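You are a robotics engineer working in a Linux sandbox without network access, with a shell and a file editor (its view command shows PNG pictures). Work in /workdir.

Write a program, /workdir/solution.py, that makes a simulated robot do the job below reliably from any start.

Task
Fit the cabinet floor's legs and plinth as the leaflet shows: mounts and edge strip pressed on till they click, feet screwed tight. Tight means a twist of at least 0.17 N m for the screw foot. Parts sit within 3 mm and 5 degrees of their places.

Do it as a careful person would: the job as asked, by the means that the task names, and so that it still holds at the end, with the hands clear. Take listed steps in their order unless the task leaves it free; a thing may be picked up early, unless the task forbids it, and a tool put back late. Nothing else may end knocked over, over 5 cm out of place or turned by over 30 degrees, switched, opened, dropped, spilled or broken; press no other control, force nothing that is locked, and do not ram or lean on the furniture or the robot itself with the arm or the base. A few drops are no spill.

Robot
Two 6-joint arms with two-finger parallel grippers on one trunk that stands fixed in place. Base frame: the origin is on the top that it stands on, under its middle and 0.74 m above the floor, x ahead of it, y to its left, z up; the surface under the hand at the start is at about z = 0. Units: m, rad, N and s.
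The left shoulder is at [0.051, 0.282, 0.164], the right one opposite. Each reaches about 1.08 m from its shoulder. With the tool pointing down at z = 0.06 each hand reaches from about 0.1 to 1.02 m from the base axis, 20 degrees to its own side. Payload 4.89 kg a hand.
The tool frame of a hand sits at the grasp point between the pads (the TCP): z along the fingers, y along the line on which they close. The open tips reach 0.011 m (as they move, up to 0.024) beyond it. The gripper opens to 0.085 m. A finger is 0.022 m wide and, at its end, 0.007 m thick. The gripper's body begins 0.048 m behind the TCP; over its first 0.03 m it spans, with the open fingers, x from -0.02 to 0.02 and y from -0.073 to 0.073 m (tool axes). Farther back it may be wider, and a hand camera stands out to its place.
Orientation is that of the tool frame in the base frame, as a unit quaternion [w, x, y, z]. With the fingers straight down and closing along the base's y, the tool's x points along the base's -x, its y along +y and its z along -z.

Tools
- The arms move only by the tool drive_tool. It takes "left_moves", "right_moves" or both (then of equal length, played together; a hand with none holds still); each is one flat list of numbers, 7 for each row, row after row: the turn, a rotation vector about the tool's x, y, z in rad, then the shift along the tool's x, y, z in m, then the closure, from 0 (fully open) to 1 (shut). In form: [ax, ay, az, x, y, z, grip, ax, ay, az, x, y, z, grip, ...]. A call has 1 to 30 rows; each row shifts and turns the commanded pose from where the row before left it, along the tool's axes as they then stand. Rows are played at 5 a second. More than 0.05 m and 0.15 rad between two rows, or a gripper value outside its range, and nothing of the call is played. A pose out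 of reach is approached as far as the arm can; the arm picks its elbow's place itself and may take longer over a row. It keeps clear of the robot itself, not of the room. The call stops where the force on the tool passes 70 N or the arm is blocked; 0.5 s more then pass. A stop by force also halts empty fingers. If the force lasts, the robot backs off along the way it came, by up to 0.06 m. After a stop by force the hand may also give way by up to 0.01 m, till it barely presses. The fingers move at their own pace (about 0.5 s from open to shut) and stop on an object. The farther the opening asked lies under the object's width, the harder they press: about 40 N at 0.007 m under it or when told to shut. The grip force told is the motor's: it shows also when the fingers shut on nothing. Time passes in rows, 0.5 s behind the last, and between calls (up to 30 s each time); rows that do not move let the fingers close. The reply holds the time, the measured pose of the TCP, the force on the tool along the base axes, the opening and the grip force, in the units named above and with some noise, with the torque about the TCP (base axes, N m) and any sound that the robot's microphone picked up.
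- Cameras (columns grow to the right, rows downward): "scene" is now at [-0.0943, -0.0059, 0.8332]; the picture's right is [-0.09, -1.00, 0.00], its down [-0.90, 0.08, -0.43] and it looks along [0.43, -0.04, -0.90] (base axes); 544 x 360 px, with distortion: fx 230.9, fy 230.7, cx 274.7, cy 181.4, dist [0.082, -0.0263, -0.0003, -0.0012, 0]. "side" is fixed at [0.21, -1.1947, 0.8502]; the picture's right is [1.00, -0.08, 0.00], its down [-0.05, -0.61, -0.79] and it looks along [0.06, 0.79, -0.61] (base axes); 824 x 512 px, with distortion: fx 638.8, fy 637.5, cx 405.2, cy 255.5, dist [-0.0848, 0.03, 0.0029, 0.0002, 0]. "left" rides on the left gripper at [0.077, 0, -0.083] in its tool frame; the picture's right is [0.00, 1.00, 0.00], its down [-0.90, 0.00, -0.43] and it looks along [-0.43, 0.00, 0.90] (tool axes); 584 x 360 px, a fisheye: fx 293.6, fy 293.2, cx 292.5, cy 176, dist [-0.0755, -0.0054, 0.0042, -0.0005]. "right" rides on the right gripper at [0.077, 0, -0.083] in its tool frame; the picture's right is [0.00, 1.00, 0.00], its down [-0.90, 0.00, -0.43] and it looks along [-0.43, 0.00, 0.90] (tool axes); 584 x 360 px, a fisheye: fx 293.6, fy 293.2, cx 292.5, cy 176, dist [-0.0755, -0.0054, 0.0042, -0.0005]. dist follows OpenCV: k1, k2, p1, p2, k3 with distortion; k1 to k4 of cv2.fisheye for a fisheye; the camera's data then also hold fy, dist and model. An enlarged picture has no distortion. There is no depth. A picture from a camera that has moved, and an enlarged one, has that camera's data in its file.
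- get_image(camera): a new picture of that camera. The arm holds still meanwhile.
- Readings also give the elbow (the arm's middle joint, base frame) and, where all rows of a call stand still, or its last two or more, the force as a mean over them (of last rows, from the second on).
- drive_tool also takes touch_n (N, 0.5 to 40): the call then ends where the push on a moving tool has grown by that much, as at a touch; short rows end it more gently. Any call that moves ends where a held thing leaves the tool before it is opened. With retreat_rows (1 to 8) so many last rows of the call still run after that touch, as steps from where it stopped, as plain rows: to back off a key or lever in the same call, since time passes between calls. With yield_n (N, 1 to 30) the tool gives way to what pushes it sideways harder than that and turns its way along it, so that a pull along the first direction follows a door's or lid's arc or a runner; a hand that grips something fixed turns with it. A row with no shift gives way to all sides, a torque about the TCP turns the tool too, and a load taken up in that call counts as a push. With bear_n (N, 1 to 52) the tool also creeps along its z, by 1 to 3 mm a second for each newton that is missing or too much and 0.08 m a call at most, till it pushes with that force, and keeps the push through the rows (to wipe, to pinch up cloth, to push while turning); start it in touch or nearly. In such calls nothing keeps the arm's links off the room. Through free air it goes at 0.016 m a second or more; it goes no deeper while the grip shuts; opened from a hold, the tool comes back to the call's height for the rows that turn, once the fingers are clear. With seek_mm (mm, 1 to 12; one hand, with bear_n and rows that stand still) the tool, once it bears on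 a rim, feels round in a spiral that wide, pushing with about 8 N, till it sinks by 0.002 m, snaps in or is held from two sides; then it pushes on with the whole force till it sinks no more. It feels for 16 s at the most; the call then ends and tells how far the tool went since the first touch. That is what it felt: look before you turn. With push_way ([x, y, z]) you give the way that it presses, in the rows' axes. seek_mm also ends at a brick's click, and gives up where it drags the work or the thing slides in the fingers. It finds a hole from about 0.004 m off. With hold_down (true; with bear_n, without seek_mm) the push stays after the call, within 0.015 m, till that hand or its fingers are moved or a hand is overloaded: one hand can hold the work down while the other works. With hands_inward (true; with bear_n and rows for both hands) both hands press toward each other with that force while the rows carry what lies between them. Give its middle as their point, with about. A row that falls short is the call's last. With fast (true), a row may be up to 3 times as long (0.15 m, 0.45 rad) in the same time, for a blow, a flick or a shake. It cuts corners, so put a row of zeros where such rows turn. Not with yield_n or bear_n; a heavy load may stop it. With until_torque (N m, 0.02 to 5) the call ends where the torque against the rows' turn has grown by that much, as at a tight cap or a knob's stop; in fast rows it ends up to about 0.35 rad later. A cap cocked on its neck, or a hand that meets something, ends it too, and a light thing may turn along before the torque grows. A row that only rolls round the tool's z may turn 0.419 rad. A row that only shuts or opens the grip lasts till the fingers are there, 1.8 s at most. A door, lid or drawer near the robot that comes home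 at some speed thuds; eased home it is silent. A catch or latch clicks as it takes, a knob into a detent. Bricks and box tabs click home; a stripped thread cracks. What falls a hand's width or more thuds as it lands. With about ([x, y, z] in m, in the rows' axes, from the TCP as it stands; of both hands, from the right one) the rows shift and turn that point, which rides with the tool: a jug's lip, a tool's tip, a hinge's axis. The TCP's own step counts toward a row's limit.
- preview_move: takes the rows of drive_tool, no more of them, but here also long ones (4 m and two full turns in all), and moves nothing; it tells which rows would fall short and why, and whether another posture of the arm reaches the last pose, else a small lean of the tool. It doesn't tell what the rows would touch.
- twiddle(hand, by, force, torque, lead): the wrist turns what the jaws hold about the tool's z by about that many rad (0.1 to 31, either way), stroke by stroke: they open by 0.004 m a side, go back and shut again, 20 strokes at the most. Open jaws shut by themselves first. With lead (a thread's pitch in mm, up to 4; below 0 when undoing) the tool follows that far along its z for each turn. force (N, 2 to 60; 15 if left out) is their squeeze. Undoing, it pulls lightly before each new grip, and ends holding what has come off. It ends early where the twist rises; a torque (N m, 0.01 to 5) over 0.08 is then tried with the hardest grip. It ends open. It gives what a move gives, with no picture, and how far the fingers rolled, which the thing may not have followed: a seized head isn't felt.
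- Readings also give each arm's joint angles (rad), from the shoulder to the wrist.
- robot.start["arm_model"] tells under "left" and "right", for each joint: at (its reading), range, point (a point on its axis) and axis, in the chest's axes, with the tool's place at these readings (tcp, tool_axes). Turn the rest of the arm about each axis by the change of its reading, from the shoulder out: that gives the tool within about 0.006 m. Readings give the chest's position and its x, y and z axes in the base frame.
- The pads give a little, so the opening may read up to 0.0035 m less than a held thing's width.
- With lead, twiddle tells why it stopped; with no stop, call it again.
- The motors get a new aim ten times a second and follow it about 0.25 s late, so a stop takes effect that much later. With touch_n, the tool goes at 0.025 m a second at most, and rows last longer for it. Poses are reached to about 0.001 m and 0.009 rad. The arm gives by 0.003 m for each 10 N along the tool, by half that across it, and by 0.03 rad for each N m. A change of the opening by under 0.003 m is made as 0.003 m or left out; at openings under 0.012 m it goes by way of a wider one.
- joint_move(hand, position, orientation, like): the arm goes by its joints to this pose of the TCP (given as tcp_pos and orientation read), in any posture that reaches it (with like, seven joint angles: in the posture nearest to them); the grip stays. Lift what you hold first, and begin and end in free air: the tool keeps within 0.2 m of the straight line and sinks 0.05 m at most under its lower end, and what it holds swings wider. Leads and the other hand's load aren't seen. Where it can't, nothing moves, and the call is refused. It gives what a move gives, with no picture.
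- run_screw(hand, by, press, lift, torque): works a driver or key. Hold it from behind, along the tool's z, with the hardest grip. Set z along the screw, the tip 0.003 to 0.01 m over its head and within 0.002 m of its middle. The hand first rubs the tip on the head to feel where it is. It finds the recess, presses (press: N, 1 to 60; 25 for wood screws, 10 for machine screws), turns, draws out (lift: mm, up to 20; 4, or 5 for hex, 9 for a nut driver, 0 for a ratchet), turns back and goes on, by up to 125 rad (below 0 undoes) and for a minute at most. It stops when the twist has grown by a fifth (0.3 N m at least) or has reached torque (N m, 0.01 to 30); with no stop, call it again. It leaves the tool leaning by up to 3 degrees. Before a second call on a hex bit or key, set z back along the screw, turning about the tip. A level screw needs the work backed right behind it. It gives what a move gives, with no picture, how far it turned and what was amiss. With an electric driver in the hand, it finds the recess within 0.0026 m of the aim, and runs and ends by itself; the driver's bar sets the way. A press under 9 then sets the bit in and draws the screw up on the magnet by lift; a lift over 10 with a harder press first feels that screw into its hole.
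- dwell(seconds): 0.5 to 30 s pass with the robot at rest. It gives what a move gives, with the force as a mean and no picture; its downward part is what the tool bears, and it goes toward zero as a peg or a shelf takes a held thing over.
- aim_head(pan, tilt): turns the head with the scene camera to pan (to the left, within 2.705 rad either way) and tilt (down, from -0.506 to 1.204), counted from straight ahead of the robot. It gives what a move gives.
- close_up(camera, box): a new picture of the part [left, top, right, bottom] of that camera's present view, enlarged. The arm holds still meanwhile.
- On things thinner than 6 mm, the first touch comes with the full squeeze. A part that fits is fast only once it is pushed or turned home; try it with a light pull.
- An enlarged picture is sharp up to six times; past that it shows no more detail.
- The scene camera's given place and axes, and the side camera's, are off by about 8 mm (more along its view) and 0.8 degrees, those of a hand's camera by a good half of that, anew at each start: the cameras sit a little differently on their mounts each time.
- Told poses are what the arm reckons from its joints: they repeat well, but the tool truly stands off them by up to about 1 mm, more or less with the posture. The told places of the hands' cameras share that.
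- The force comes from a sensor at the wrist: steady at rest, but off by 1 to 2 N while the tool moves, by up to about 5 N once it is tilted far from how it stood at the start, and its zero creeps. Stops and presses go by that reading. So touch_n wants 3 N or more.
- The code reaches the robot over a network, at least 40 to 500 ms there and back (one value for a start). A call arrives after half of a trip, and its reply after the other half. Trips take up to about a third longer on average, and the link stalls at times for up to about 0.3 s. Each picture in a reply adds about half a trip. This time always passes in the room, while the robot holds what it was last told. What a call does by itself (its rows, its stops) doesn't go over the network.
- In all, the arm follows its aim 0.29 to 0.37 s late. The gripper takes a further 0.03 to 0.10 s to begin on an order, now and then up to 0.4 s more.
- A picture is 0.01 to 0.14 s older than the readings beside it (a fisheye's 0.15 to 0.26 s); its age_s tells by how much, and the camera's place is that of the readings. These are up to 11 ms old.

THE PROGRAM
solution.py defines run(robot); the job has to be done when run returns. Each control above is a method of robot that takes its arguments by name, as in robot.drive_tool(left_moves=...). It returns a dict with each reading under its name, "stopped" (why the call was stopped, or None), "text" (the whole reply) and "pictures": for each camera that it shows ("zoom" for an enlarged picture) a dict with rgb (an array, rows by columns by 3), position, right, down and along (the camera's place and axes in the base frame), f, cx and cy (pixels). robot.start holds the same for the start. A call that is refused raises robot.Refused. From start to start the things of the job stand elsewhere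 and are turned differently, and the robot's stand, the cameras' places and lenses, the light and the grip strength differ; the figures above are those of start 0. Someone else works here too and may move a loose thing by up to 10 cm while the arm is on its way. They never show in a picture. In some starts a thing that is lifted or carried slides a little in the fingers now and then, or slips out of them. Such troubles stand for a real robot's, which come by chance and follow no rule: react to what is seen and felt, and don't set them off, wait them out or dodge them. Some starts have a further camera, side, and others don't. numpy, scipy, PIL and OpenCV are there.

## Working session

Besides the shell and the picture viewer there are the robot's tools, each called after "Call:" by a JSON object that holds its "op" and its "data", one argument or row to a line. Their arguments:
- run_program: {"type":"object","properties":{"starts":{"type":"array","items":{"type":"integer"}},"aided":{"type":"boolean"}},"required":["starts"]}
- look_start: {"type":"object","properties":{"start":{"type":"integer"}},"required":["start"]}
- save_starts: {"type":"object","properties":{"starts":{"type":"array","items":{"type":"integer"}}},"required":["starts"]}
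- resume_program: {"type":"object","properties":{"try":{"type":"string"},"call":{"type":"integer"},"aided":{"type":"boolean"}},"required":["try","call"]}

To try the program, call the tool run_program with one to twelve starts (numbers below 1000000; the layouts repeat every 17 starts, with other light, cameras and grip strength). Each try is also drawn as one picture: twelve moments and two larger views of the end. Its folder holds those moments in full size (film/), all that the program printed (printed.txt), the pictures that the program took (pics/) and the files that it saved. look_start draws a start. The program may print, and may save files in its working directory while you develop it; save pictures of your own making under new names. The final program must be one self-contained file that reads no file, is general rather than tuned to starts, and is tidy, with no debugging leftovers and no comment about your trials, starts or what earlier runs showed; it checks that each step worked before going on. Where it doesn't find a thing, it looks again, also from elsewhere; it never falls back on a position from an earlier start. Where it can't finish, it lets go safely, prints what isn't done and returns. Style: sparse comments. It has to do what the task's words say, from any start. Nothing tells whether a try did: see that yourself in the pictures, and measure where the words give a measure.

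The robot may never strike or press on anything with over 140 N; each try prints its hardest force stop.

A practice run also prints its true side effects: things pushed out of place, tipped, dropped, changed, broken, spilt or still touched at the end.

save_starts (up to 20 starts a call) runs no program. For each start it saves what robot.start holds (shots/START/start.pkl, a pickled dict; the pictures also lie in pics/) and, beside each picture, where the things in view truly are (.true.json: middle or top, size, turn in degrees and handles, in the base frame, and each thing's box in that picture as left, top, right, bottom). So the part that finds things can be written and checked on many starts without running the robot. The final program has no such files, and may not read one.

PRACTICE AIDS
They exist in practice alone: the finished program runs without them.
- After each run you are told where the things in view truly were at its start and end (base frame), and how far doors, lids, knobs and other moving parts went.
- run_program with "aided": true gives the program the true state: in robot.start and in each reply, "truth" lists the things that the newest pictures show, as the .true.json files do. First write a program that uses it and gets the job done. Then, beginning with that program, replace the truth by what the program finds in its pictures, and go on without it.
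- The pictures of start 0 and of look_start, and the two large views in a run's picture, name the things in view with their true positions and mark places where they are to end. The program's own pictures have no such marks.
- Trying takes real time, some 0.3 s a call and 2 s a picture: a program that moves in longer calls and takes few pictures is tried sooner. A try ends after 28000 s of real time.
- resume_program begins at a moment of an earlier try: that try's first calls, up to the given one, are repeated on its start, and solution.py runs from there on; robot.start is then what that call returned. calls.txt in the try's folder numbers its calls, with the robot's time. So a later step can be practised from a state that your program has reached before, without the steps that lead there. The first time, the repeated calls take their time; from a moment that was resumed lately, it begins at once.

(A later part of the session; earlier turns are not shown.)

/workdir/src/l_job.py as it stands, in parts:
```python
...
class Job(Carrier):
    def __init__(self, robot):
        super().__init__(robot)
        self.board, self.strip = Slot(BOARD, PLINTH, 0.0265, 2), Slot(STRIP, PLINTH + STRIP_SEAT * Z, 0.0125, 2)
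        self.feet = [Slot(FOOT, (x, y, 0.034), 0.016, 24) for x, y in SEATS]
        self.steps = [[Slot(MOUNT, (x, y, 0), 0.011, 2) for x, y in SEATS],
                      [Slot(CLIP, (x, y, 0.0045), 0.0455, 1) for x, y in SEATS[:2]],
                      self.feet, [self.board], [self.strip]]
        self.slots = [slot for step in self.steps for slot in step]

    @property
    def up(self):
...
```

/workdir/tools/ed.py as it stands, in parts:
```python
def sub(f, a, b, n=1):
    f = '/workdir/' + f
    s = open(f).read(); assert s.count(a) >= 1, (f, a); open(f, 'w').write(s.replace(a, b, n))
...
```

```bash
cd /workdir && cat src/h_robot.py src/i_survey.py
```

```text
# ---------------------------------------------------------------- moving the hands

class Setback(Exception):
    """A step went wrong; the job can go on after a fresh look."""


class NoWay(Setback):
    pass


GIVE = np.array([0.00015, 0.00015, 0.0003])
POST = [capsule((0, 0, 0), (-0.1, 0, 0.85), 0.048), capsule((0, 0, 0), (0, 0, 0.06), 0.058)]
ROOM = POST + [box(3, 3, (-1, 0)), box((-1, -0.38), 3, (0, 2))]


class Hand(Arm):
    def __init__(self, side, robot, state):
        super().__init__(side, state)
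        self.side, self.robot, self.state = side, robot, state
        self.eye, self.opening = Eye(), FULL_GAP
        self.load = self.hold = self.other = self.aim = self.exit = None
        self.tare, self.failures = np.zeros((2, 3)), []
        self.offset = state["pictures"][side]["position"] - (self.T @ CAMERA)[:3, 3]

    def reading(self, name):
        return np.array(self.state[f"{self.side}_{name}"], float)

    @property
    def T(self):
        return pose(Rotation.from_quat(np.roll(self.reading("orientation"), -1)).as_matrix(), self.reading("tcp_pos"))

    @property
    def q(self):
        return np.delete(self.reading("joint angles"), 2)

    @property
    def gap(self):
        return float(self.reading("finger_gap"))

    def balls(self):
        if self.load:
            return np.vstack([hand_balls(self.gap), self.load.kind.balls(self.hold)])
        return hand_balls(self.opening)

    def occupied(self, q):
        """The solids of the arm and of what it holds."""
        return self.body(q) + ([s.at(self.tool(q) @ self.hold) for s in self.load.kind.solids] if self.load else [])

    def base(self):
        return [capsule(self.shoulder * (1, 1, 0.1), self.shoulder + 0.012 * Z, 0.076)]

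    def listen(self, reply):
        """Counts the parts that are home: each snaps or clicks as it takes and pops as it comes loose."""
        words = re.findall(r"[a-z]+", str(reply.get("heard") or ""))
        self.state["home"] += words.count("snap") + words.count("click") - words.count("pop")
        return reply

    def rows(self, steps, **options):
        """Plays turns and shifts in the tool's axes; returns why they were cut short, if they were."""
        grip = float(np.clip(1 - self.opening / FULL_GAP, 0, 1))
        for first in range(0, len(steps), 30):
            moves = [float(v) for step in steps[first:first + 30] for v in (*step, grip)]
            reply = self.listen(self.robot.drive_tool(**{self.side + "_moves": moves}, **options))
            self.state.update(reply)
            if self.load:
                self.load.T = self.T @ self.hold
            if reply["stopped"]:
                return reply["stopped"]
        return None

    def play(self, poses, rest=0, **options):
        steps = [inv(a) @ b for a, b in zip([self.T] + poses, poses)]
        return self.rows([(*rotvec(s[:3, :3]), *s[:3, 3]) for s in steps] + [np.zeros(6)] * rest, **options)

    def follow(self, poses, rest=2):
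        stopped = self.play(poses, rest)
        if stopped:
            raise Setback(f"the {self.side} arm was held up ({stopped})")

    def move(self, T, step=0.03, rest=2):
        self.follow(line(self.T, T, step, 0.12), rest)

    def feel(self, T, force=5, step=0.004):
        """Goes straight toward a pose and tells whether something was touched on the way."""
        return bool(self.play(line(self.T, T, step, 0.05), touch_n=force))

    def roll(self, angle, step=0.41, rest=0, **options):
        n = math.ceil(abs(angle) / step)
        return self.rows([(0, 0, angle / max(n, 1), 0, 0, 0)] * n + [np.zeros(6)] * rest, **options)

    def grip(self, opening, rows=1):
        self.opening = min(opening, FULL_GAP)
        self.rows([np.zeros(6)] * rows)

    def leave(self):
        """Backs out of a tight place."""
        way_out, self.exit = self.exit, None
        self.follow(line(self.T, way_out, 0.02, 0.12))

    def dropped(self):
        return self.gap < self.opening + 0.002

    def push(self):
        """The force on the tool, in its own axes."""
        return self.T[:3, :3].T @ (self.reading("force") - self.tare[0])

    def press(self, force, way, rows=5, **options):
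        return self.rows([np.zeros(6)] * rows, bear_n=force, push_way=(self.T[:3, :3].T @ way).tolist(), **options)

    def zero(self):
        self.tare = np.array([self.reading("force"), self.reading("torque")])

    def twist(self):
        """The torque against a roll of the tool."""
        return (self.tare[1] - self.reading("torque")) @ self.T[:3, 2]

    def relax(self):
        """Takes back the arm's spring, so that the hand stays where it is but no longer pushes."""
        for _ in range(3):
            if np.linalg.norm(self.push()) < 3:
                break
            self.rows([(0, 0, 0, *self.push() * GIVE / 2)] * 2 + [np.zeros(6)] * 2)

    def shape(self, own):
        """Capsules that cover the arm in a picture, its own camera's or the other's."""
        T, links = self.links(self.q)
        balls = [b for b in hand_balls(self.gap) if b[0] < 0.04 or not own] if own or self.load else ROUGH_HAND
        return ([capsule(a[0], b[0], 0.85 * r) for a, b, r in links[:6 if own else None]]
                + [capsule(self.shoulder * (1, 1, 0.05), self.shoulder, 0.07)]
                + [Solid(self.T @ shift(*b[:3]), (0, 0, 0), grow=b[3]) for b in balls])

    def picture(self):
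        """A view taken at rest, placed where the arm's own readings put the camera."""
        for _ in range(3):
            picture = self.listen(self.robot.get_image(camera=self.side))["pictures"][self.side]
            picture = dict(picture, position=picture["position"] - self.offset)
            view = View(picture, self.eye, POST + self.shape(True) + self.other.shape(False))
            dist, angle = apart(view.told, self.T @ CAMERA)
            if dist < 0.0012 and angle < 0.006:
                break
            self.rows([np.zeros(6)] * 2)
        return view


def look_turns():
    ways = [-Z] + [math.sin(lean) * heading(k * math.pi / 4) - math.cos(lean) * Z for lean in (0.42, 0.8) for k in range(8)]
    return np.array([frame(way, np.cross(way, X + 0.1 * Y)) @ rot(Z * k * math.pi / 4) for way in ways for k in range(8)])


LOOK_TURNS = look_turns()


class Rig:
    """Both arms among the things on the bench."""

    def __init__(self, robot):
        self.state = dict(robot.start, home=0)
        self.hands = [Hand(side, robot, self.state) for side in ("left", "right")]
        self.hands[0].other, self.hands[1].other = self.hands[::-1]
        self.things, self.fixtures, self.views = [], [], []

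    def solids(self, hand, but=()):
        things = [t for t in self.things if t not in but and t is not hand.load]
        return ROOM + self.fixtures + hand.other.base() + [s for t in things for s in t.solids()]

    def blockers(self, but=()):
        return [s for t in self.things if t not in but for s in t.solids()]

    def drive(self, hand, q):
        if np.abs(q - hand.q).max() < 0.01:
            return True
        path = hand.route(hand.q, q, self.solids(hand) + hand.other.occupied(hand.other.q), hand.balls())
        if path:
            hand.follow(hand.trace(path))
        return bool(path)

    def park(self, hand, taken=()):
        """Folds an arm up, clear of the solids that are given."""
        parks = np.array([(turn, lift, bend, lift + bend, math.pi / 2, np.clip(hand.q[5], -1.6, 1.6))
                          for lift, bend in ((-0.7, 1.75), (-0.3, 1.5)) for turn in np.arange(-1.8, 1.7, 0.3)])
        solids = self.solids(hand)
        room = hand.clearance(parks, solids + list(taken) + hand.other.occupied(hand.other.q), hand.balls())
        parks = parks[(room > 0.025) & (parks[:, 0] >= hand.low[0])]
        effort = np.abs(parks[:, 0] - hand.q[0]) + 0.7 * np.abs(parks[:, 0] + 0.5) + parks[:, 1]
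        sweeps = hand.q + (parks[:, None] - hand.q) * np.linspace(0.2, 1, 9)[:, None]
        sweeps[..., 1:] = parks[:, None, 1:]
        blocked = hand.clearance(sweeps.reshape(-1, 6), solids, hand.balls()).reshape(-1, 9).min(1) < 0
        return any(self.drive(hand, parks[k]) for k in np.argsort(effort + 10 * blocked)[:4])

    def make_room(self, hand, postures, may_stay=True):
        """Gets the other arm clear of these postures."""
        other, taken = hand.other, [s for q in postures for s in hand.occupied(q)]
        if other.load:
            return hand.clearance(postures, other.occupied(other.q), hand.balls()).min() > 0.02
        return may_stay and other.clearance(other.q, taken, other.balls())[0] > 0.025 or self.park(other, taken)

    def travel(self, hand, q, later=()):
        needed = [q, *later]
        for second_try in False, True:
            if second_try and not self.park(hand):
                break
            between = [hand.q + (q - hand.q) * t for t in (0.3, 0.5, 0.7)]
            if self.make_room(hand, needed + between) or self.make_room(hand, needed):
                if self.drive(hand, q) or self.make_room(hand, needed, False) and self.drive(hand, q):
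                    return
        raise NoWay(f"the {hand.side} arm found no free way")

    def vantages(self, hand, point, distance, solids, turns=LOOK_TURNS, lowest=0.55):
        """Free postures whose camera faces a point, with the camera's direction from the point."""
        T = np.tile(np.eye(4), (len(turns), 1, 1))
        back = -turns @ CAMERA[:3, 2]
        T[:, :3, :3], T[:, :3, 3] = turns, point + distance * back - turns @ CAMERA[:3, 3]
        q = hand.solve(T)
        free = (hand.clearance(q, solids, hand.balls()) > 0.018) & (back[:, 2] > lowest)
        return q[free], back[free]

    def look(self, point, distance, hands=None, unlike=(), but=(), turns=LOOK_TURNS):
        """A picture of a point from the handiest free place, if possible not from where other views were taken."""
        options = []
        for hand in hands or self.hands:
            solids = self.solids(hand) + (hand.other.occupied(hand.other.q) if hand.other.load else [])
            for far in distance, distance + 0.08:
                for q, back in zip(*self.vantages(hand, point, far, solids, turns)):
                    near = min([angle_between(back, v.T[:3, 3] - point) for v in unlike], default=1)
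                    effort = np.abs((q - hand.q) * (1, 1, 0.8, 0.6, 0.6, 0.5)).sum()
                    options.append((effort + 8 * (far - distance) + 8 * max(0.6 - near, 0) + 3 * (1 - back[2]), hand, q))
        tries = 0
        for _, hand, q in sorted(options, key=lambda o: o[0]):
            around = point + ring(0.02, 0.015, 4)
            camera = (hand.tool(q) @ CAMERA)[:3, 3]
            screens = self.solids(hand, but) + hand.body(q, False)[:6] + hand.other.body(hand.other.q)[:99 if hand.other.load else 0]
            if hidden(around, camera, screens).sum() > 1:
                continue
            try:
                self.travel(hand, q)
                return self.note(hand.picture())
            except NoWay:
                tries += 1
                if tries > 2:
                    break
        return None

    def go(self, hand, T, later=()):
        postures = hand.solve([T, *later])
        if np.isnan(postures).any():
            raise NoWay(f"a pose is out of the {hand.side} arm's reach")
        self.travel(hand, postures[0], postures[1:])

    def note(self, view):
        self.views.append(view)
        return view


# ---------------------------------------------------------------- getting to know the bench

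LOOSE = np.array([0.02, 0.02, 0.06, 0.006, 0.006, 0.0015])
SURE = 0.72


class Bench(Rig):
    def of(self, kind):
        return [t for t in self.things if t.kind is kind]

    def overview(self, hand, x, y, height=0.48):
        along = unit(-Z + 0.8 * (0.38 - x) * X * (x < 0.38))
        q = hand.solve(pose(frame(along, np.cross(along, -Y)), (x, hand.sign * y, height)) @ inv(CAMERA))[0]
        if hand.clearance(q, self.solids(hand), hand.balls())[0] > 0.02:
            try:
                self.travel(hand, q)
                self.note(hand.picture())
            except NoWay:
                pass

    def missing(self, kind):
        return kind.count - len(self.of(kind))

    def gather(self, kind, least=SURE):
        """Adds the things of a kind that the recent views show; returns the doubtful ones."""
        found = find(kind, self.views, self.top, self.things, self.missing(kind)) if self.missing(kind) else []
        self.things += [t for t in found[:self.missing(kind)] if t.score > least]
        return [t for t in found if t.score <= least]

    def blind_spot(self, near, tried):
        """The place on the bench that the recent views show worst, by preference near a given one."""
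        grid = level_grid((0.36, 0, 0.02), 0.04, (10, 20)).reshape(-1, 3)
        solids = self.blockers() + self.fixtures + POST + [s for hand in self.hands for s in hand.base()]
        grid = grid[(self.top.distance(grid) < -0.02) & (gaps(solids, grid) > -0.003)]
        seen = np.zeros(len(grid))
        for view in self.views:
            far = np.linalg.norm(grid - view.T[:3, 3], axis=1)
            clear = sample(view.open, view.project(grid)) * ~hidden(grid + 0.01 * Z, view.T[:3, 3], solids)
            seen += clear * above((view.T[2, 3] - 0.02) / far, 0.6, 0.1) * np.minimum(0.4 / far, 1) ** 2
        want = np.maximum(1.2 - seen, 0.02) * np.exp(-np.linalg.norm(grid - near, axis=1) / 0.25)
        close = np.exp(-np.linalg.norm(grid[:, None] - np.vstack([grid, *tried]), axis=2) ** 2 / 0.08 ** 2)
        return grid[(close[:, :len(grid)] @ want / (1 + 5 * close[:, len(grid):].sum(1))).argmax()]

    def search(self, kind, near=(0.3, 0, 0), looks=12):
        """Looks about until all things of a kind are known."""
        tried = []
        for _ in range(looks):
            doubtful = self.gather(kind)
            if not self.missing(kind):
                return True
            places = [t.centre() for t in doubtful if t.score > 0.45
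                      and sum(np.linalg.norm(t.centre() - p) < 0.04 for p in tried) < 2]
            tried.append(places[0] if places else self.blind_spot(near, tried))
            close = [v for v in self.views if np.linalg.norm(v.T[:3, 3] - tried[-1]) < 0.35]
            self.look(tried[-1], (0.2 if places else 0.3) + kind.radius, unlike=close)
        self.gather(kind, SURE - 0.1)
        return not self.missing(kind)

    def survey(self):
        # Until the tall things are known, the hands stay high and the shoulders do not swing outward.
        self.fixtures = [box(2, 2, (0, 0.07)), box((0.42, 1), 0.6, (0, 0.28))]
        limits = [hand.low[0] for hand in self.hands]
        for hand in self.hands:
            hand.low[0] = min(hand.q[0] - 0.05, -0.3)
            hand.move(moved(hand.T, Z * max(0.38 - hand.T[2, 3], 0.02)), 0.045, 0)
        for least, *places in ((0.8, (0.43, 0.33), (0.25, 0.1)), (0.8, (0.55, 0.12), (0.36, 0.22, 0.6)),
                               (0.62, (0.3, -0.05), (0.55, 0.4))):
            for hand in sorted(self.hands, key=lambda h: -h.sign * h.T[1, 3]):
                for place in places:
                    self.overview(hand, *place)
            self.top = find_bench(self.views)
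            for kind in PANEL, BOARD, LEAFLET:
                self.gather(kind, least if kind is LEAFLET else 0.62)
            if len(self.things) == 3:
                break
        if not self.of(PANEL):
            raise Setback("the panel was not found")
        self.panel = self.of(PANEL)[0]
        self.face_front()
        self.fixtures = [s.at(t.T) for kind, solids in ((BOARD, STAND), (LEAFLET, PROP)) for t in self.of(kind) for s in solids]
        self.fixtures.append(box(2, 2, (0, 0.07)))
        for hand, limit in zip(self.hands, limits):
            hand.low[0] = limit
        for hand in sorted(self.hands, key=lambda h: h.sign * h.T[1, 3]):
            self.circle_panel(hand)
            self.overview(hand, 0.6, 0.45, 0.45)
            self.overview(hand, 0.28, 0.64, 0.45)
        self.fixtures.pop()
        self.calibrate()
        for kind, least in (BLOCK, 0.55), (MOUNT, SURE), (STRIP, SURE), (CLIP, SURE), (FOOT, SURE), (CARTON, 0.5):
            self.gather(kind, least)
        for kind in BOARD, STRIP, MOUNT, CLIP, FOOT:
            self.search(kind, looks=4)

    def face_front(self):
        """Turns the panel's frame so that the printed arrow points along its -y."""
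        arrow = level_grid((0, -0.032, 0), 0.004, (3, 4)).reshape(-1, 3)
        blue = [sum((sample(v.colour("blue"), uv) * sample(v.open, uv)).sum()
                    for v in self.views for uv in [v.project(apply(self.panel.T, arrow * side))]) for side in (1, -1)]
        if blue[1] > blue[0]:
            self.panel.T = self.panel.T @ spin(math.pi)

    def circle_panel(self, hand):
        """Pictures of the panel with the wrist rolled and leaning, which show how the camera sits."""
        centre = self.panel.T[:3, 3]
        places = [centre + (x, y, z) for z in (0.19, 0.24, 0.3) for x, y in ((0, 0), (0.05, 0), (0.05, -0.06 * hand.sign))]
        postures = np.repeat(hand.solve([pose(frame(-Z, Y), p) for p in places])[:, None], 15, 1)
        postures[..., 5] = np.linspace(-2.1, 2.1, 15)
        free = hand.clearance(postures.reshape(-1, 6), self.solids(hand), hand.balls()).reshape(-1, 15).min(1) > 0.015
        if free.any():
            postures = postures[free][0][::1 if hand.q[5] < 0 else -1]
            self.travel(hand, postures[0], postures[3::3])
            self.note(hand.picture())
            for _ in range(2):
                hand.roll((postures[0] - postures[7])[5] * hand.sign, rest=2)
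                self.note(hand.picture())
        leaning = LOOK_TURNS[LOOK_TURNS[:, 2, 2] > -0.8]
        for _ in range(1 if free.any() else 3):
            self.look(centre + 0.06 * Z, 0.22, [hand], self.views[-2:], turns=leaning)

    def calibrate(self):
        eyes = [hand.eye for hand in self.hands]
        for reach in 0.014, 0.004:
            fit([self.panel], self.views, self.blockers([self.panel]), LOOSE, reach, eyes=eyes)
            for view in self.views:
                view.mask()
        self.top = find_bench(self.views)
        for board in self.of(BOARD):
            fit([board], facing_views(board, self.views), self.blockers([board]), LOOSE)
```

```bash
cd /workdir && cat src/j_plan.py src/k_carry.py; cat exp/dbg.py; cat tools/build.py; cat exp/resume.txt
```

```text
# ---------------------------------------------------------------- choosing grasps

class Grasps:
    """Tool poses in a thing's frame, all of one width, that keep the hand off the rest of the thing."""

    def __init__(self, kind, width, specs, axes=np.eye(3), seats=True):
        poses, costs = [], []
        for point, across, lean, depth, cost in specs:
            closing = heading(math.radians(across))
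            closing, approach = axes @ closing, axes @ rot(closing * math.radians(lean)) @ -Z
            for flip in 1, -1:
                poses.append(pose(frame(approach, flip * closing), point - approach * (tip_reach(width) - depth)))
                costs.append(cost)
        T, keep = np.array(poses), True
        for back, spare in (0, 0.003), (0.012, 0.006), (0.024, 0.006), (0.04, 0.006):
            balls = hand_balls(width + spare)
            pts = (balls[:, :3] - back * Z) @ T[:, :3, :3].transpose(0, 2, 1) + T[:, None, :3, 3]
            keep &= gaps(kind.solids, pts, balls[:, 3], 0.002).min(1) > 0
        self.width, self.T, self.cost, self.seats = width, T[keep], np.array(costs)[keep], seats


def corner_drop(lean, depth=0.009):
    """How far a leaning fingertip's corner lies beyond the point that is gripped."""
    return depth * abs(math.cos(math.radians(lean))) + 0.011 * abs(math.sin(math.radians(lean)))


def grasp_table():
    """Grasps by kind; those that cannot seat a part only serve to get it out of a tight place."""
    around, skew = range(0, 360, 10), lambda a: abs(math.sin(math.radians(a)))
    along = [(x, lean) for x in np.arange(-0.12, 0.13, 0.03) for lean in (0, 20, -20, 35, -35, 50, -50)]
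    return {
        MOUNT: [Grasps(MOUNT, 0.034, [((0, 0, 0.0055 + corner_drop(lean)), a, lean, 0.009, 0.3 * skew(a))
                                      for a in around for lean in (0, 15, 28, 38, 46, 54, 62)]),
                Grasps(MOUNT, 0.034, [((0, 0, z), a, lean, depth, cost + 0.5 * skew(a)) for a in around
                                      for lean in range(65, 150, 10) for z, depth, cost in
                                      ((0.022, 0.009, 0), (0.034, 0.009, 0.1), (0.043, 0.009, 0.3), (0.034, 0.005, 0.5))],
                       seats=False),
                Grasps(MOUNT, 0.058, [((0, y, z), a, lean, 0.005, 1) for a in (0, 180) for lean in range(35, 160, 10)
                                      for y in (-0.008, 0, 0.008) for z in (-0.002, 0.006)], seats=False),
                Grasps(MOUNT, 0.061, [((x, 0, 0.0195), 90, lean, 0.007, 1.5) for x in (-0.0145, 0.0145)
                                      for lean in range(0, 360, 10)], tipped(90), False)],
        CLIP: [Grasps(CLIP, 0.044, [((0, 0, min(0.004 + corner_drop(lean), 0.016)), a, lean, 0.009, 0.2 * skew(a))
                                    for a in around for lean in (0, 15, 30, 40, 50)]),
               Grasps(CLIP, 0.044, [((0, 0, 0.011), a, lean, 0.005, 0.5) for a in around
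                                    for lean in range(60, 181, 15)], seats=False),
               Grasps(CLIP, 0.0715, [((0, -0.0138, 0.016), a, lean, 0.007, 0.8) for a in (90, 270)
                                     for lean in range(0, 181, 15)], seats=False),
               Grasps(CLIP, 0.024, [((0, y, 0.018), a, lean, 0.007, 1) for a in (0, 180) for y in (-0.038, -0.052)
                                    for lean in range(0, 181, 15)], seats=False)],
        FOOT: [Grasps(FOOT, 0.0516, [((0, 0, 0.05), a, lean, 0.013, 0.6 * (lean > 0)) for a in around
                                     for lean in (0, 20, 35, 50)]),
               Grasps(FOOT, 0.034, [((0, 0, 0.039 - corner_drop(lean)), a, lean, 0.009, 0.5) for a in around
                                    for lean in (60, 75, 90, 105, 120, 130, 140, 160, 180)], seats=False)],
        BOARD: [Grasps(BOARD, 0.012, [((x, 0, 0.064), 90, lean, 0.012, 12 * abs(x)) for x, lean in along])],
        STRIP: [Grasps(STRIP, 0.019, [((x, 0, 0.0035 + corner_drop(lean, 0.006)), 90, lean, 0.006, 12 * abs(x))
                                      for x, lean in along]),
                Grasps(STRIP, 0.019, [((x, 0, 0.0075), 90, lean, 0.003, 1 + 12 * abs(x)) for x in (-0.06, 0, 0.06)
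                                      for lean in range(120, 250, 20)], seats=False)],
    }


class Move:
    """One carry: a hand takes a thing in a grasp and brings it to a target pose."""

    def __init__(self, cost, hand, thing, grasp, width, opening, target):
        self.cost, self.hand, self.thing, self.grasp = cost, hand, thing, grasp
        self.width, self.opening, self.target, self.final = width, opening, target, True


def awkwardness(T):
    """Grows as the tool leans and as its camera sinks to the bench."""
    lean = np.arccos(np.clip(-T[..., 2, 2], -1, 1))
    return lean ** 2 + 1.2 * np.maximum(0.45 - T[..., 2, :3] @ unit(CAMERA[:3, 3]), 0) + np.where(lean > 1.15, np.inf, 0)


STAND_OFF, LIFT = 0.07, 0.08


class Planner(Bench):
    def __init__(self, robot):
        super().__init__(robot)
        self.grasps = grasp_table()

    def tightness(self, hand, T, rise, solids, opening):
        """A cost for each tool pose, from the room along the ways in and up; infinite where there is none."""
        balls, first = hand_balls(opening), hand.solve(T)
        least = np.where(np.isnan(first[:, 0]), -1, 0.012)
        for back, up in (0, 0), (0.02, 0), (0, 0.025), (0.045, 0), (0, rise / 2), (STAND_OFF, 0), (0, rise):
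            live = np.flatnonzero(least > 0.0015)
            P = T[live].copy()
            P[:, :3, 3] += up * Z - back * P[:, :3, 2]
            q = hand.solve(P)
            free = hand.clearance(q, solids, balls, 0.012)
            least[live] = np.minimum(least[live], np.where(np.abs(q - first[live]).max(1) < 1, free, -1))
        return np.where(least > 0.0015, 0.003 / np.maximum(least, 0.0015), np.inf)

    def holds(self, hand, thing, family, poses, costs, rise, spare=0.008):
        """Adds to each grasp's cost that of holding the thing so at each pose; only the cheapest are checked."""
        T = np.array(poses)[:, None] @ family.T
        cost = costs + awkwardness(T)
        for failure in hand.failures:
            alike = (T[..., :3, :3] * failure[:3, :3]).sum((-1, -2)) > 2.8
            cost += 1.5 * (alike & (np.linalg.norm(T[..., :3, 3] - failure[:3, 3], axis=-1) < 0.02))
        live = np.isfinite(cost)
        q = hand.solve(T[live])
        effort = 0.03 * np.abs(q - hand.q).sum(1) + 0.1 * (3 - hand.sign * q[:, 5]) * (thing.kind is FOOT and rise > LIFT)
        cost[live] += np.nan_to_num(effort, nan=np.inf)
        cost[cost.argsort(1).argsort(1) >= max(900 // len(T), 5)] = np.inf
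        live = np.isfinite(cost)
        cost[live] += self.tightness(hand, T[live], rise, self.solids(hand, [thing]), family.width + spare)
        return cost

    def families(self, thing, seating):
        return [(hand, family) for hand in self.hands for family in self.grasps[thing.kind] if family.seats or not seating]

    def moves(self, thing, targets, rise, seating):
        """For each target pose, the best way to carry the thing there in one grasp, or None."""
        best, spares = [None] * len(targets), (0.014, 0.007)
        for hand, family in self.families(thing, seating):
            picks = np.vstack([self.holds(hand, thing, family, [thing.T], family.cost + 0.006 / s, LIFT, s) for s in spares])
            costs = self.holds(hand, thing, family, targets, picks.min(0), rise)
            for n, (k, cost) in enumerate(zip(costs.argmin(1), costs.min(1))):
                if cost < (best[n].cost if best[n] else np.inf):
                    opening = family.width + spares[picks[:, k].argmin()]
                    best[n] = Move(cost, hand, thing, family.T[k], family.width, opening, targets[n])
        return best

    def free_poses(self, thing, rests):
        """Poses in which a thing would lie clear of all else on the bench, at the roomiest places."""
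        grid, size = level_grid((0.42, 0, 0.012), 0.02, (12, 34)).reshape(-1, 3), thing.kind.radius
        solids = self.blockers([thing]) + self.fixtures + [s for hand in self.hands for s in hand.base()]
        room = np.minimum(gaps(solids, grid, most=0.12), -self.top.distance(grid) - 0.03)
        worth, poses = np.where(room > min(size, 0.05) + 0.015, room + 0.1 - 0.05 * np.abs(grid[:, 1]), -1), []
        while len(poses) < 72 * len(rests) and worth.max() > 0:
            spot = grid[worth.argmax()]
            worth[np.linalg.norm(grid - spot, axis=1) < 0.12] = -1
            for T in (moved(spin(k * math.pi / 6) @ rest, spot * (1, 1, 0)) for rest in rests for k in range(12)):
                pts = thing.kind.balls(T)[:, :3]
                if size < 0.05 or min(gaps(solids, pts).min(), -self.top.distance(pts).max() - 0.01) > 0.02:
                    poses.append(T)
        return poses

    def detour(self, thing, targets, rise):
        """A move that sets the thing down elsewhere, from where it is easier to carry to a target."""
        poses = self.free_poses(thing, thing.kind.stable)
        moves = [m for m in self.moves(thing, poses, LIFT, False) if m] if poses else []
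        if not moves:
            return None
        onward = np.array([20 - 5 * m.target[2, 2] for m in moves])
        for hand, family in self.families(thing, True) if targets else []:
            costs = self.holds(hand, thing, family, targets, family.cost + 0.4, rise).min(0)
            onward = np.minimum(onward, self.holds(hand, thing, family, [m.target for m in moves], costs, LIFT, 0.014).min(1))
        for move, rest in zip(moves, onward):
            move.cost, move.final = move.cost + rest, False
        return min(moves, key=lambda m: m.cost)

    def plan(self, things, targets, rise):
        """The next move toward bringing one of the things to one of the targets."""
        moves = [m for thing in things for m in self.moves(thing, targets, rise, True) if m]
        for thing in things:
            if min([m.cost for m in moves if m.final] + [m.cost - 3 for m in moves if not m.final], default=9) > 3.5:
                moves += filter(None, [self.detour(thing, targets, rise)])
        return min(moves, key=lambda m: m.cost, default=None)


# ---------------------------------------------------------------- picking up and setting down

SQUEEZE = 0.008


class Carrier(Planner):
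    def __init__(self, robot):
        super().__init__(robot)
        self.last_seen = {}

    def lose(self, thing, where):
        self.things.remove(thing)
        self.last_seen[thing.kind], self.views = where * (1, 1, 0), []

    def inspect(self, thing, view):
        """Checks a resting thing against a new picture and corrects its pose."""
        known = [t for t in self.things if t is not thing]
        seen = alone = refine(thing, [view], self.top, known)
        if thing.views:
            seen = refine(thing, [view] + thing.views[:4], self.top, known)
        if seen is alone or seen.score < SURE - 0.07 or seen.backing < max(0.5, alone.backing - 0.12):
            if alone.score < SURE:
                return self.review(thing, [view])
            seen = alone
        thing.T, thing.views = seen.T, seen.views

    def review(self, thing, views):
        """Works out afresh, from two close views, how a thing lies."""
        for _ in range(2 - len(views)):
            views += filter(None, [self.look(thing.centre(), 0.17 + thing.kind.radius, unlike=views, but=[thing])])
        seen = identify(thing.kind, views, self.top, [t for t in self.things if t is not thing], thing.T)
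        if seen.score < SURE - 0.1:
            self.lose(thing, thing.centre())
            raise Setback(f"a {thing.kind.name} is not where it was")
        thing.T, thing.views = seen.T, seen.views

    def fits(self, hand, T, but):
        return hand.clearance(hand.solve(T), self.solids(hand, but), hand_balls(hand.gap))[0] > -0.0005

    def take(self, move):
        """Picks a thing up; False if it lies otherwise than the move was planned for."""
        hand, thing = move.hand, move.thing
        planned = thing.T @ move.grasp
        stand_off = planned @ shift(z=-STAND_OFF), [planned, moved(planned, Z * LIFT)]
        hand.opening, hand.aim = move.opening, planned
        self.go(hand, *stand_off)
        self.inspect(thing, hand.picture())
        T = thing.T @ move.grasp
        dist, angle = apart(planned, T)
        if dist > 0.012 or angle > 0.2 or not self.fits(hand, T, [thing]):
            hand.aim = None
            return False
        self.go(hand, *stand_off)
        self.views, thing.views = [], []
        self.close_on(hand, thing, T, move.width)
        hand.load, hand.aim, hand.exit = thing, move.target @ move.grasp, moved(T, Z * LIFT)
        hand.leave()
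        return True

    def close_on(self, hand, thing, T, width):
        """Moves in from a stand-off and grips."""
        hand.exit, opening = hand.T, hand.opening
        hand.move(T @ shift(z=-0.05))
        if hand.feel(T, 6) and apart(hand.T, T)[0] > 0.002:
            raise Setback(f"the fingers met something on the way to a {thing.kind.name}")
        hand.zero()
        hand.grip(width - SQUEEZE)
        if abs(hand.gap - width + 0.001) > 0.0035:
            hand.grip(opening)
            raise Setback(f"a {thing.kind.name} was not gripped well")
        hand.hold = inv(hand.T) @ thing.T

    def watch(self, hand):
        """The hands that see a held thing, once the other one has gone to see it from the side."""
        other, thing = hand.other, hand.load
        postures = hand.solve([hand.T, hand.exit, hand.T @ shift(z=-STAND_OFF), moved(hand.T, Z * -0.04)])
        solids = self.solids(other) + [s for q in postures if not np.isnan(q[0]) for s in hand.occupied(q)]
        screens = self.solids(other, [thing]) + hand.shape(False)
        pts = thing.kind.balls(thing.T)[:, :3]
        pts, options = pts[::1 + len(pts) // 20], []
        for extra in 0, 0.08, 0.16:
            far = 0.21 + 0.7 * thing.kind.radius + extra
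            q, back = self.vantages(other, thing.centre(), far, solids, lowest=0.3)
            cameras = np.repeat(thing.centre() + far * back, len(pts), 0)
            unseen = hidden(np.tile(pts, (len(q), 1)), cameras, screens).reshape(-1, len(pts)).mean(1)
            effort = np.abs((q - other.q) * (1, 1, 0.8, 0.6, 0.6, 0.5)).sum(1)
            options += zip(6 * unseen - 3 * np.abs(back @ hand.T[:3, 1]) + 0.1 * effort + 8 * extra, q)
        return [hand] + [other] * any(self.drive(other, q) for _, q in sorted(options, key=lambda o: o[0])[:3])

    def check_hold(self, hand, views):
        """Measures how the thing sits between the fingers."""
        thing, T = hand.load, hand.T
        if hand.dropped():
            raise Setback(f"a {thing.kind.name} slipped out")
        axes = frame(T[:3, 1], thing.T[:3, 2] + 0.01 * T[:3, 2])
        blockers, best = self.blockers([thing]), (0, thing.T)
        guesses = [(0, 0, 0)] + [(a, x, z) for a in (0, 0.2, -0.2) for x, z in
                                 ((0, 0), (0, 0.007), (0.007, 0.003), (-0.007, 0.003))][1:]
        for angle, x, z in guesses:
            trial = Thing(thing.kind, T @ pose(rot(Y * angle), (x, 0, z)) @ hand.hold)
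            score = support(fit([trial], views, blockers, [0.01, 0.08, 0.08, 0.003, 0.003, 0.0005], 0.005, axes))
            best = max(best, (score, trial.T), key=lambda b: b[0])
            if score > 0.7:
                break
        if best[0] > 0.4:
            thing.T, hand.hold = best[1], inv(T) @ best[1]
        return best[0]

    def let_go(self, hand):
        hand.grip(hand.opening + SQUEEZE + 0.01, 2)
        hand.load, hand.aim, hand.exit = None, None, hand.T @ shift(z=-STAND_OFF)
        hand.leave()

    def set_down(self, hand, target):
        thing, T = hand.load, target @ inv(hand.hold)
        self.go(hand, moved(T, Z * LIFT), [T])
        self.check_hold(hand, [hand.picture()])
        T = target @ inv(hand.hold)
        if not self.fits(hand, T, []):
            T = moved(hand.T, Z * -LIFT)
        hand.exit = hand.T
        hand.move(moved(T, Z * 0.03))
        hand.zero()
        hand.feel(moved(T, Z * -0.006), 4, 0.003)
        hand.relax()
        self.let_go(hand)
        thing.T = moved(target, (thing.centre() - apply(target, thing.kind.middle)) * (1, 1, 0))
        self.inspect(thing, self.note(hand.picture()))

    def recover(self):
        """Brings the hands back into free air, empty."""
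        for hand in self.hands:
            if hand.aim is not None:
                hand.failures, hand.aim = hand.failures + [hand.aim], None
            if hand.load and hand.dropped():
                self.lose(hand.load, hand.T[:3, 3])
                hand.load = None
            if not hand.load and hand.gap > hand.opening + 0.0015:
                hand.grip(hand.gap + 0.008, 2)
            if hand.exit is not None:
                hand.relax()
                hand.leave()
        for hand in self.hands:
            if hand.load:
                self.set_down(hand, self.refuge(hand))

    def refuge(self, hand):
        """A pose on the bench in which the hand can leave what it holds."""
        kind = hand.load.kind
        poses = self.free_poses(hand.load, kind.stable if kind.radius > 0.05 else kind.rests[:5])
        T = np.reshape(poses, (-1, 4, 4)) @ inv(hand.hold)
        cost = awkwardness(T) + self.tightness(hand, T, LIFT, self.solids(hand), hand.gap + 0.008)
        if not np.isfinite(cost).any():
            raise NoWay(f"there is no room to set a {kind.name} down")
        return poses[cost.argmin()]


# ================================================================ development only
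import time, traceback, pickle
LOG = open('log.txt', 'w')
def log(*a): print('%5.0f' % Spy.now, '#%d' % Spy.calls, *a, file=LOG, flush=True)
mm = lambda v: '(' + ','.join('%.1f' % (1000 * x) for x in np.atleast_1d(v)) + ')'
dg = lambda a: '%.1f' % math.degrees(a)
NAMES = {'panel': 'cabinet', 'mount': 'leg mount', 'clip': 'plinth clip', 'foot': 'screw foot', 'board': 'plinth board', 'strip': 'plinth edge'}
REC = open('replies.pkl', 'wb')
def bare(r): return {**r, 'pictures': {k: {a: b for a, b in p.items() if a != 'rgb'} for k, p in (r.get('pictures') or {}).items()}}
class Spy:
    now, calls, truth, last = 0.0, 0, [], ''
    def __init__(s, r): s.r, s.start, s.Refused = r, r.start, r.Refused
    def __getattr__(s, name):
        def call(**kw):
            out = getattr(s.r, name)(**kw); Spy.calls += 1; Spy.now = out.get('time', Spy.now)
            if name == 'get_image': Spy.truth = (Spy.truth if Spy.last == name else []) + (out.get('truth') or [])
            Spy.last = name; pickle.dump((name, kw, bare(out)), REC); REC.flush()
            if name == 'get_image' and out.get('heard'): log('     HEARD', out['heard'])
            if name == 'drive_tool':
                side = 'left' if 'left_moves' in kw else 'right'; opt = {k: v for k, v in kw.items() if 'moves' not in k and k != 'push_way'}
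                if out.get('heard') or opt or out['stopped']:
                    log('    ', side[0], opt, len(kw[side + '_moves']) // 7, 'p', mm(out[side + '_tcp_pos']), 'F', out[side + '_force'], 'T', out[side + '_torque'], 'gap', out[side + '_finger_gap'], 'q5', out[side + '_joint angles'][6], 'HEARD ' + str(out['heard']) if out.get('heard') else '', (out['stopped'] or '')[:110])
            return out
        return call
def err(t):
    c = [u for u in Spy.truth if u['name'].startswith(NAMES.get(t.kind.name, '?'))]
    if not c: return 'at ' + mm(t.centre())
    u = min(c, key=lambda u: np.linalg.norm(u['centre'] - t.centre()))
    T = flat_pose(0, 0, 0, math.radians(u['yaw'])) @ pose(tipped(u.get('tilt', 0)))
    yaw = wrap(yaw_of(t.T) - math.radians(u['yaw']), math.pi) if t.kind.period else 0
    return 'err %s yaw %s tilt %s/%s' % (mm(t.centre() - u['centre']), dg(yaw), dg(angle_between(t.T[:3, 2], Z)), u.get('tilt', 0))
def spy(cls, name, show):
    old = getattr(cls, name)
    def new(s, *a, **k):
        t = time.process_time()
        try: out = old(s, *a, **k)
        except Setback as e: log(name, 'SETBACK', e); raise
        text = show(s, out, *a, **k)
        if text: log(name, text, '[%.1fs]' % (time.process_time() - t) if time.process_time() - t > 2 else '')
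        return out
    setattr(cls, name, new)
ln = lambda T: round(math.degrees(angle_between(T[:3, 2], -Z)))
spy(Job, 'survey', lambda s, o: ' '.join('%s%d%s' % (t.kind.name[:2], 100 * t.score, mm(t.centre()).replace('.0', '')) for t in s.things))
spy(Job, 'next_move', lambda s, m, *a: 'NONE' if not m else '%s %s %s cost %.1f w%d lean %d,%d %s to %s' % (m.hand.side, m.thing.kind.name, mm(m.thing.centre()), m.cost, 1000 * m.width, ln(m.thing.T @ m.grasp), ln(m.target @ m.grasp), 'FINAL' if m.final else 'detour', mm(m.target[:3, 3])))
spy(Job, 'inspect', lambda s, o, t, v: err(t))
spy(Job, 'take', lambda s, o, m: '%s gap %.1f' % (o, 1000 * m.hand.gap))
spy(Job, 'check_hold', lambda s, o, h, v: '%.2f %s hold %s' % (o, err(h.load), mm(inv(h.hold)[:3, 3])))
spy(Job, 'follow_panel', lambda s, o, v: '%s %s at %s %s' % (o, err(s.panel), mm(s.panel.T[:3, 3]), dg(yaw_of(s.panel.T))))
spy(Job, 'track_plinth', lambda s, o, v: '%.2f %s off %s lean %s' % (o, err(s.slots[-2].part), mm(s.slots[-2].place[:3, 3] - PLINTH), dg(-math.asin(s.slots[-2].place[1, 2]))))
spy(Job, 'press_home', lambda s, o, slot: 'home %d' % s.state['home'])
spy(Job, 'lower', lambda s, o, *a: mm(o))
spy(Job, 'search', lambda s, o, k, *a, **kw: '' if o and not a else '%s %s' % (k.name, o))
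spy(Job, 'look', lambda s, o, p, *a, **k: '%s %s' % (mm(p), bool(o)))
spy(Job, 'watch', lambda s, o, h: 'none' if len(o) < 2 else 'from %s in tool' % mm(inv(h.T)[:3, :3] @ ((o[1].T @ CAMERA)[:3, 3] - h.load.centre())))
spy(Job, 'stroke', lambda s, o, h, slot, a: '%s turned %.1f' % (o, slot.turned))
for _n in 'click_in', 'slide_on', 'drop_in': spy(Job, _n, lambda s, o, h, slot: '%s h %s' % (o, mm(s.height(h, slot))))
def checkpoint(s):
    sol = lambda o: (o.T, o.half, o.corner, o.grow)
    pickle.dump(dict(things=[(t.kind.name.upper(), t.T, t.score) for t in s.things], top=sol(s.top), fixtures=[sol(f) for f in s.fixtures],
        slots=[(s.things.index(k.part) if k.part else None, k.place, k.done, k.turned) for k in s.slots], home=s.state['home'], start=FIRST,
        hands=[(h.eye.T, h.eye.tone, h.opening, None) for h in s.hands], state=bare(s.state), calls=Spy.calls), open('ck_%d.pkl' % Spy.calls, 'wb'))
def restore(s, ck):
    s.things = [Thing(globals()[k], T, sc) for k, T, sc in ck['things']]; s.panel = s.of(PANEL)[0]
    s.top, s.fixtures = Solid(*ck['top']), [Solid(*f) for f in ck['fixtures']]; s.state.update(ck['state']); Spy.calls = ck['calls']
    for k, (i, k.place, k.done, k.turned) in ((k, v) for k, v in zip(s.slots, ck['slots'])): k.part = None if i is None else s.things[i]
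    for h, v in zip(s.hands, ck['hands']): h.eye.T, h.eye.tone, h.opening, _ = v
spy(Job, 'fill', lambda s, o, slot: '======== %s %s home %d' % (slot.kind.name, o, s.state['home']))
def truth_line(): 
    seen = {}
    for t in Spy.truth:
        if any(k in t['name'] for k in ('clip', 'board', 'panel', 'mount', 'strip')): seen[(t['name'].split()[1][:2], *[round(1000 * v) for v in t['centre']])] = t['tilt']
    return ' '.join('%s(%d,%d,%d t%d)' % (*k, v) for k, v in seen.items())
spy(Job, 'check', lambda s, o, slot: checkpoint(s) or '')
spy(Job, 'true_up', lambda s, o: '%s %s' % (s.upright, truth_line()))
spy(Job, 'straighten', lambda s, o, h, slot: 'F %s h %s' % (np.round(s.panel.T[:3, :3].T @ (h.reading('force') - h.tare[0]), 1), mm((inv(s.panel.T) @ h.T @ h.hold)[:3, 3] - PLINTH)))
spy(Job, 'review', lambda s, o, t, v: err(t))
spy(Job, 'track', lambda s, o, v: '')
spy(Job, 'screw', lambda s, o, v: '')
spy(Job, 'finish', lambda s, o: 'home %d' % s.state['home'])
spy(Job, 'recover', lambda s, o: '')
spy(Job, 'seat', lambda s, o, *a: '')
_run = run
def run(robot):
    global FIRST
    robot = Spy(robot); FIRST = robot.start
    if robot.start.get('time', 0) > 1:
        ck = pickle.load(open(open('/workdir/exp/resume.txt').read().strip(), 'rb')); FIRST = robot.start = ck['start']
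        Job.survey = lambda s: restore(s, ck); _c = Job.check; c0 = ck['calls']
        Job.check = lambda s, slot: Spy.calls > c0 and _c(s, slot) or s.board.done and Spy.calls == c0 and slot is s.board and s.true_up()
    pickle.dump(bare(robot.start), REC)
    try: _run(robot)
    except Exception: log(traceback.format_exc()); print(traceback.format_exc()[-600:])
    log('cpu', time.process_time())
import glob,sys
def source(extra=(), upto='zz'):
    files=[f for f in sorted(glob.glob('/workdir/src/*.py')) if f.split('/')[-1][0]<=upto]
    return ''.join(open(f).read() for f in files+list(extra))
def load(upto='zz', extra=()):
    ns={}
    for f in [f for f in sorted(glob.glob('/workdir/src/*.py')) if f.split('/')[-1][0]<=upto]+list(extra):
        exec(compile(open(f).read(),f,'exec'),ns)
    return ns
if __name__=='__main__':
    upto=sys.argv[1] if len(sys.argv)>1 else 'zz'
    open('/workdir/solution.py','w').write(source(sys.argv[2:],upto))
/workdir/runs/021_start8/ck_648.pkl
```

```bash
cd /workdir && python - <<'E'
import sys; sys.path.insert(0,'tools')
from ed import sub
sub('src/l_job.py','''        self.slots = [slot for step in self.steps for slot in step]
''','''        self.slots = [slot for step in self.steps for slot in step]
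        self.upright = True
''')
E
python tools/build.py zz exp/dbg.py && OMP_NUM_THREADS=1 timeout 500 python exp/smoke.py 4 2>&1 | tail -30; cat tools/ed.py tools/lg.sh tools/lf.sh
```

```text
m True 170/1s | m True 258/3s | m True 355/3s | m True 494/4s | c True 557/1s | c True 606/1s | f True 721/2s | f True 841/2s | f True 980/2s | f True 1127/1s | b True 1208/1s | s True 1431/1s | end 1795.4000000001256
def sub(f, a, b, n=1):
    f = '/workdir/' + f
    s = open(f).read(); assert s.count(a) >= 1, (f, a); open(f, 'w').write(s.replace(a, b, n))
def swap(f, name, new, indent='    '):
    """replace a whole def by new text"""
    import re
    f = '/workdir/' + f; s = open(f).read()
    m = re.search(r'^%sdef %s\(.*?(?=^\n*(?:%s\S|\S)(?<!\)))' % (indent, name, indent), s, re.S | re.M)
    lines = s.split('\n'); i = next(k for k, l in enumerate(lines) if l.startswith('%sdef %s(' % (indent, name)))
    j = i + 1
    while j < len(lines) and (not lines[j].strip() or lines[j].startswith(indent + ' ')): j += 1
    while not lines[j - 1].strip(): j -= 1
    if not new.strip(): j += 1
    open(f, 'w').write('\n'.join(lines[:i] + (new.strip('\n').split('\n') if new.strip() else []) + lines[j:]))
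#!/bin/bash
# lg.sh RUN FROM_PATTERN N : the log from the last line matching a pattern on
f=/workdir/runs/$1/log.txt; n=$(grep -n -E "$2" $f | ${4:-tail} -1 | cut -d: -f1)
tail -n +$n $f | head -$3 | sed -E "s/stopped in row ([0-9]+) \([a-z]+ hand\): (.{0,28}).*/STOP\1 \2/; s/ +/ /g; s/'//g; s/, /,/g" | cut -c1-${W:-170}
#!/bin/bash
# lf.sh RUN FROM TO [grep -v pattern]
awk -v a=$2 -v b=$3 '{n=substr($2,2)+0} n>=a && n<=b' /workdir/runs/$1/log.txt | grep -v -E "${4:-@@@}" | sed -E "s/stopped in row ([0-9]+) \([a-z]+ hand\): (.{0,28}).*/STOP\1 \2/; s/ +/ /g; s/'//g; s/, /,/g; s/until_torque: 0.16//; s/ q5 [-0-9.]+//" | cut -c1-${W:-170}
```

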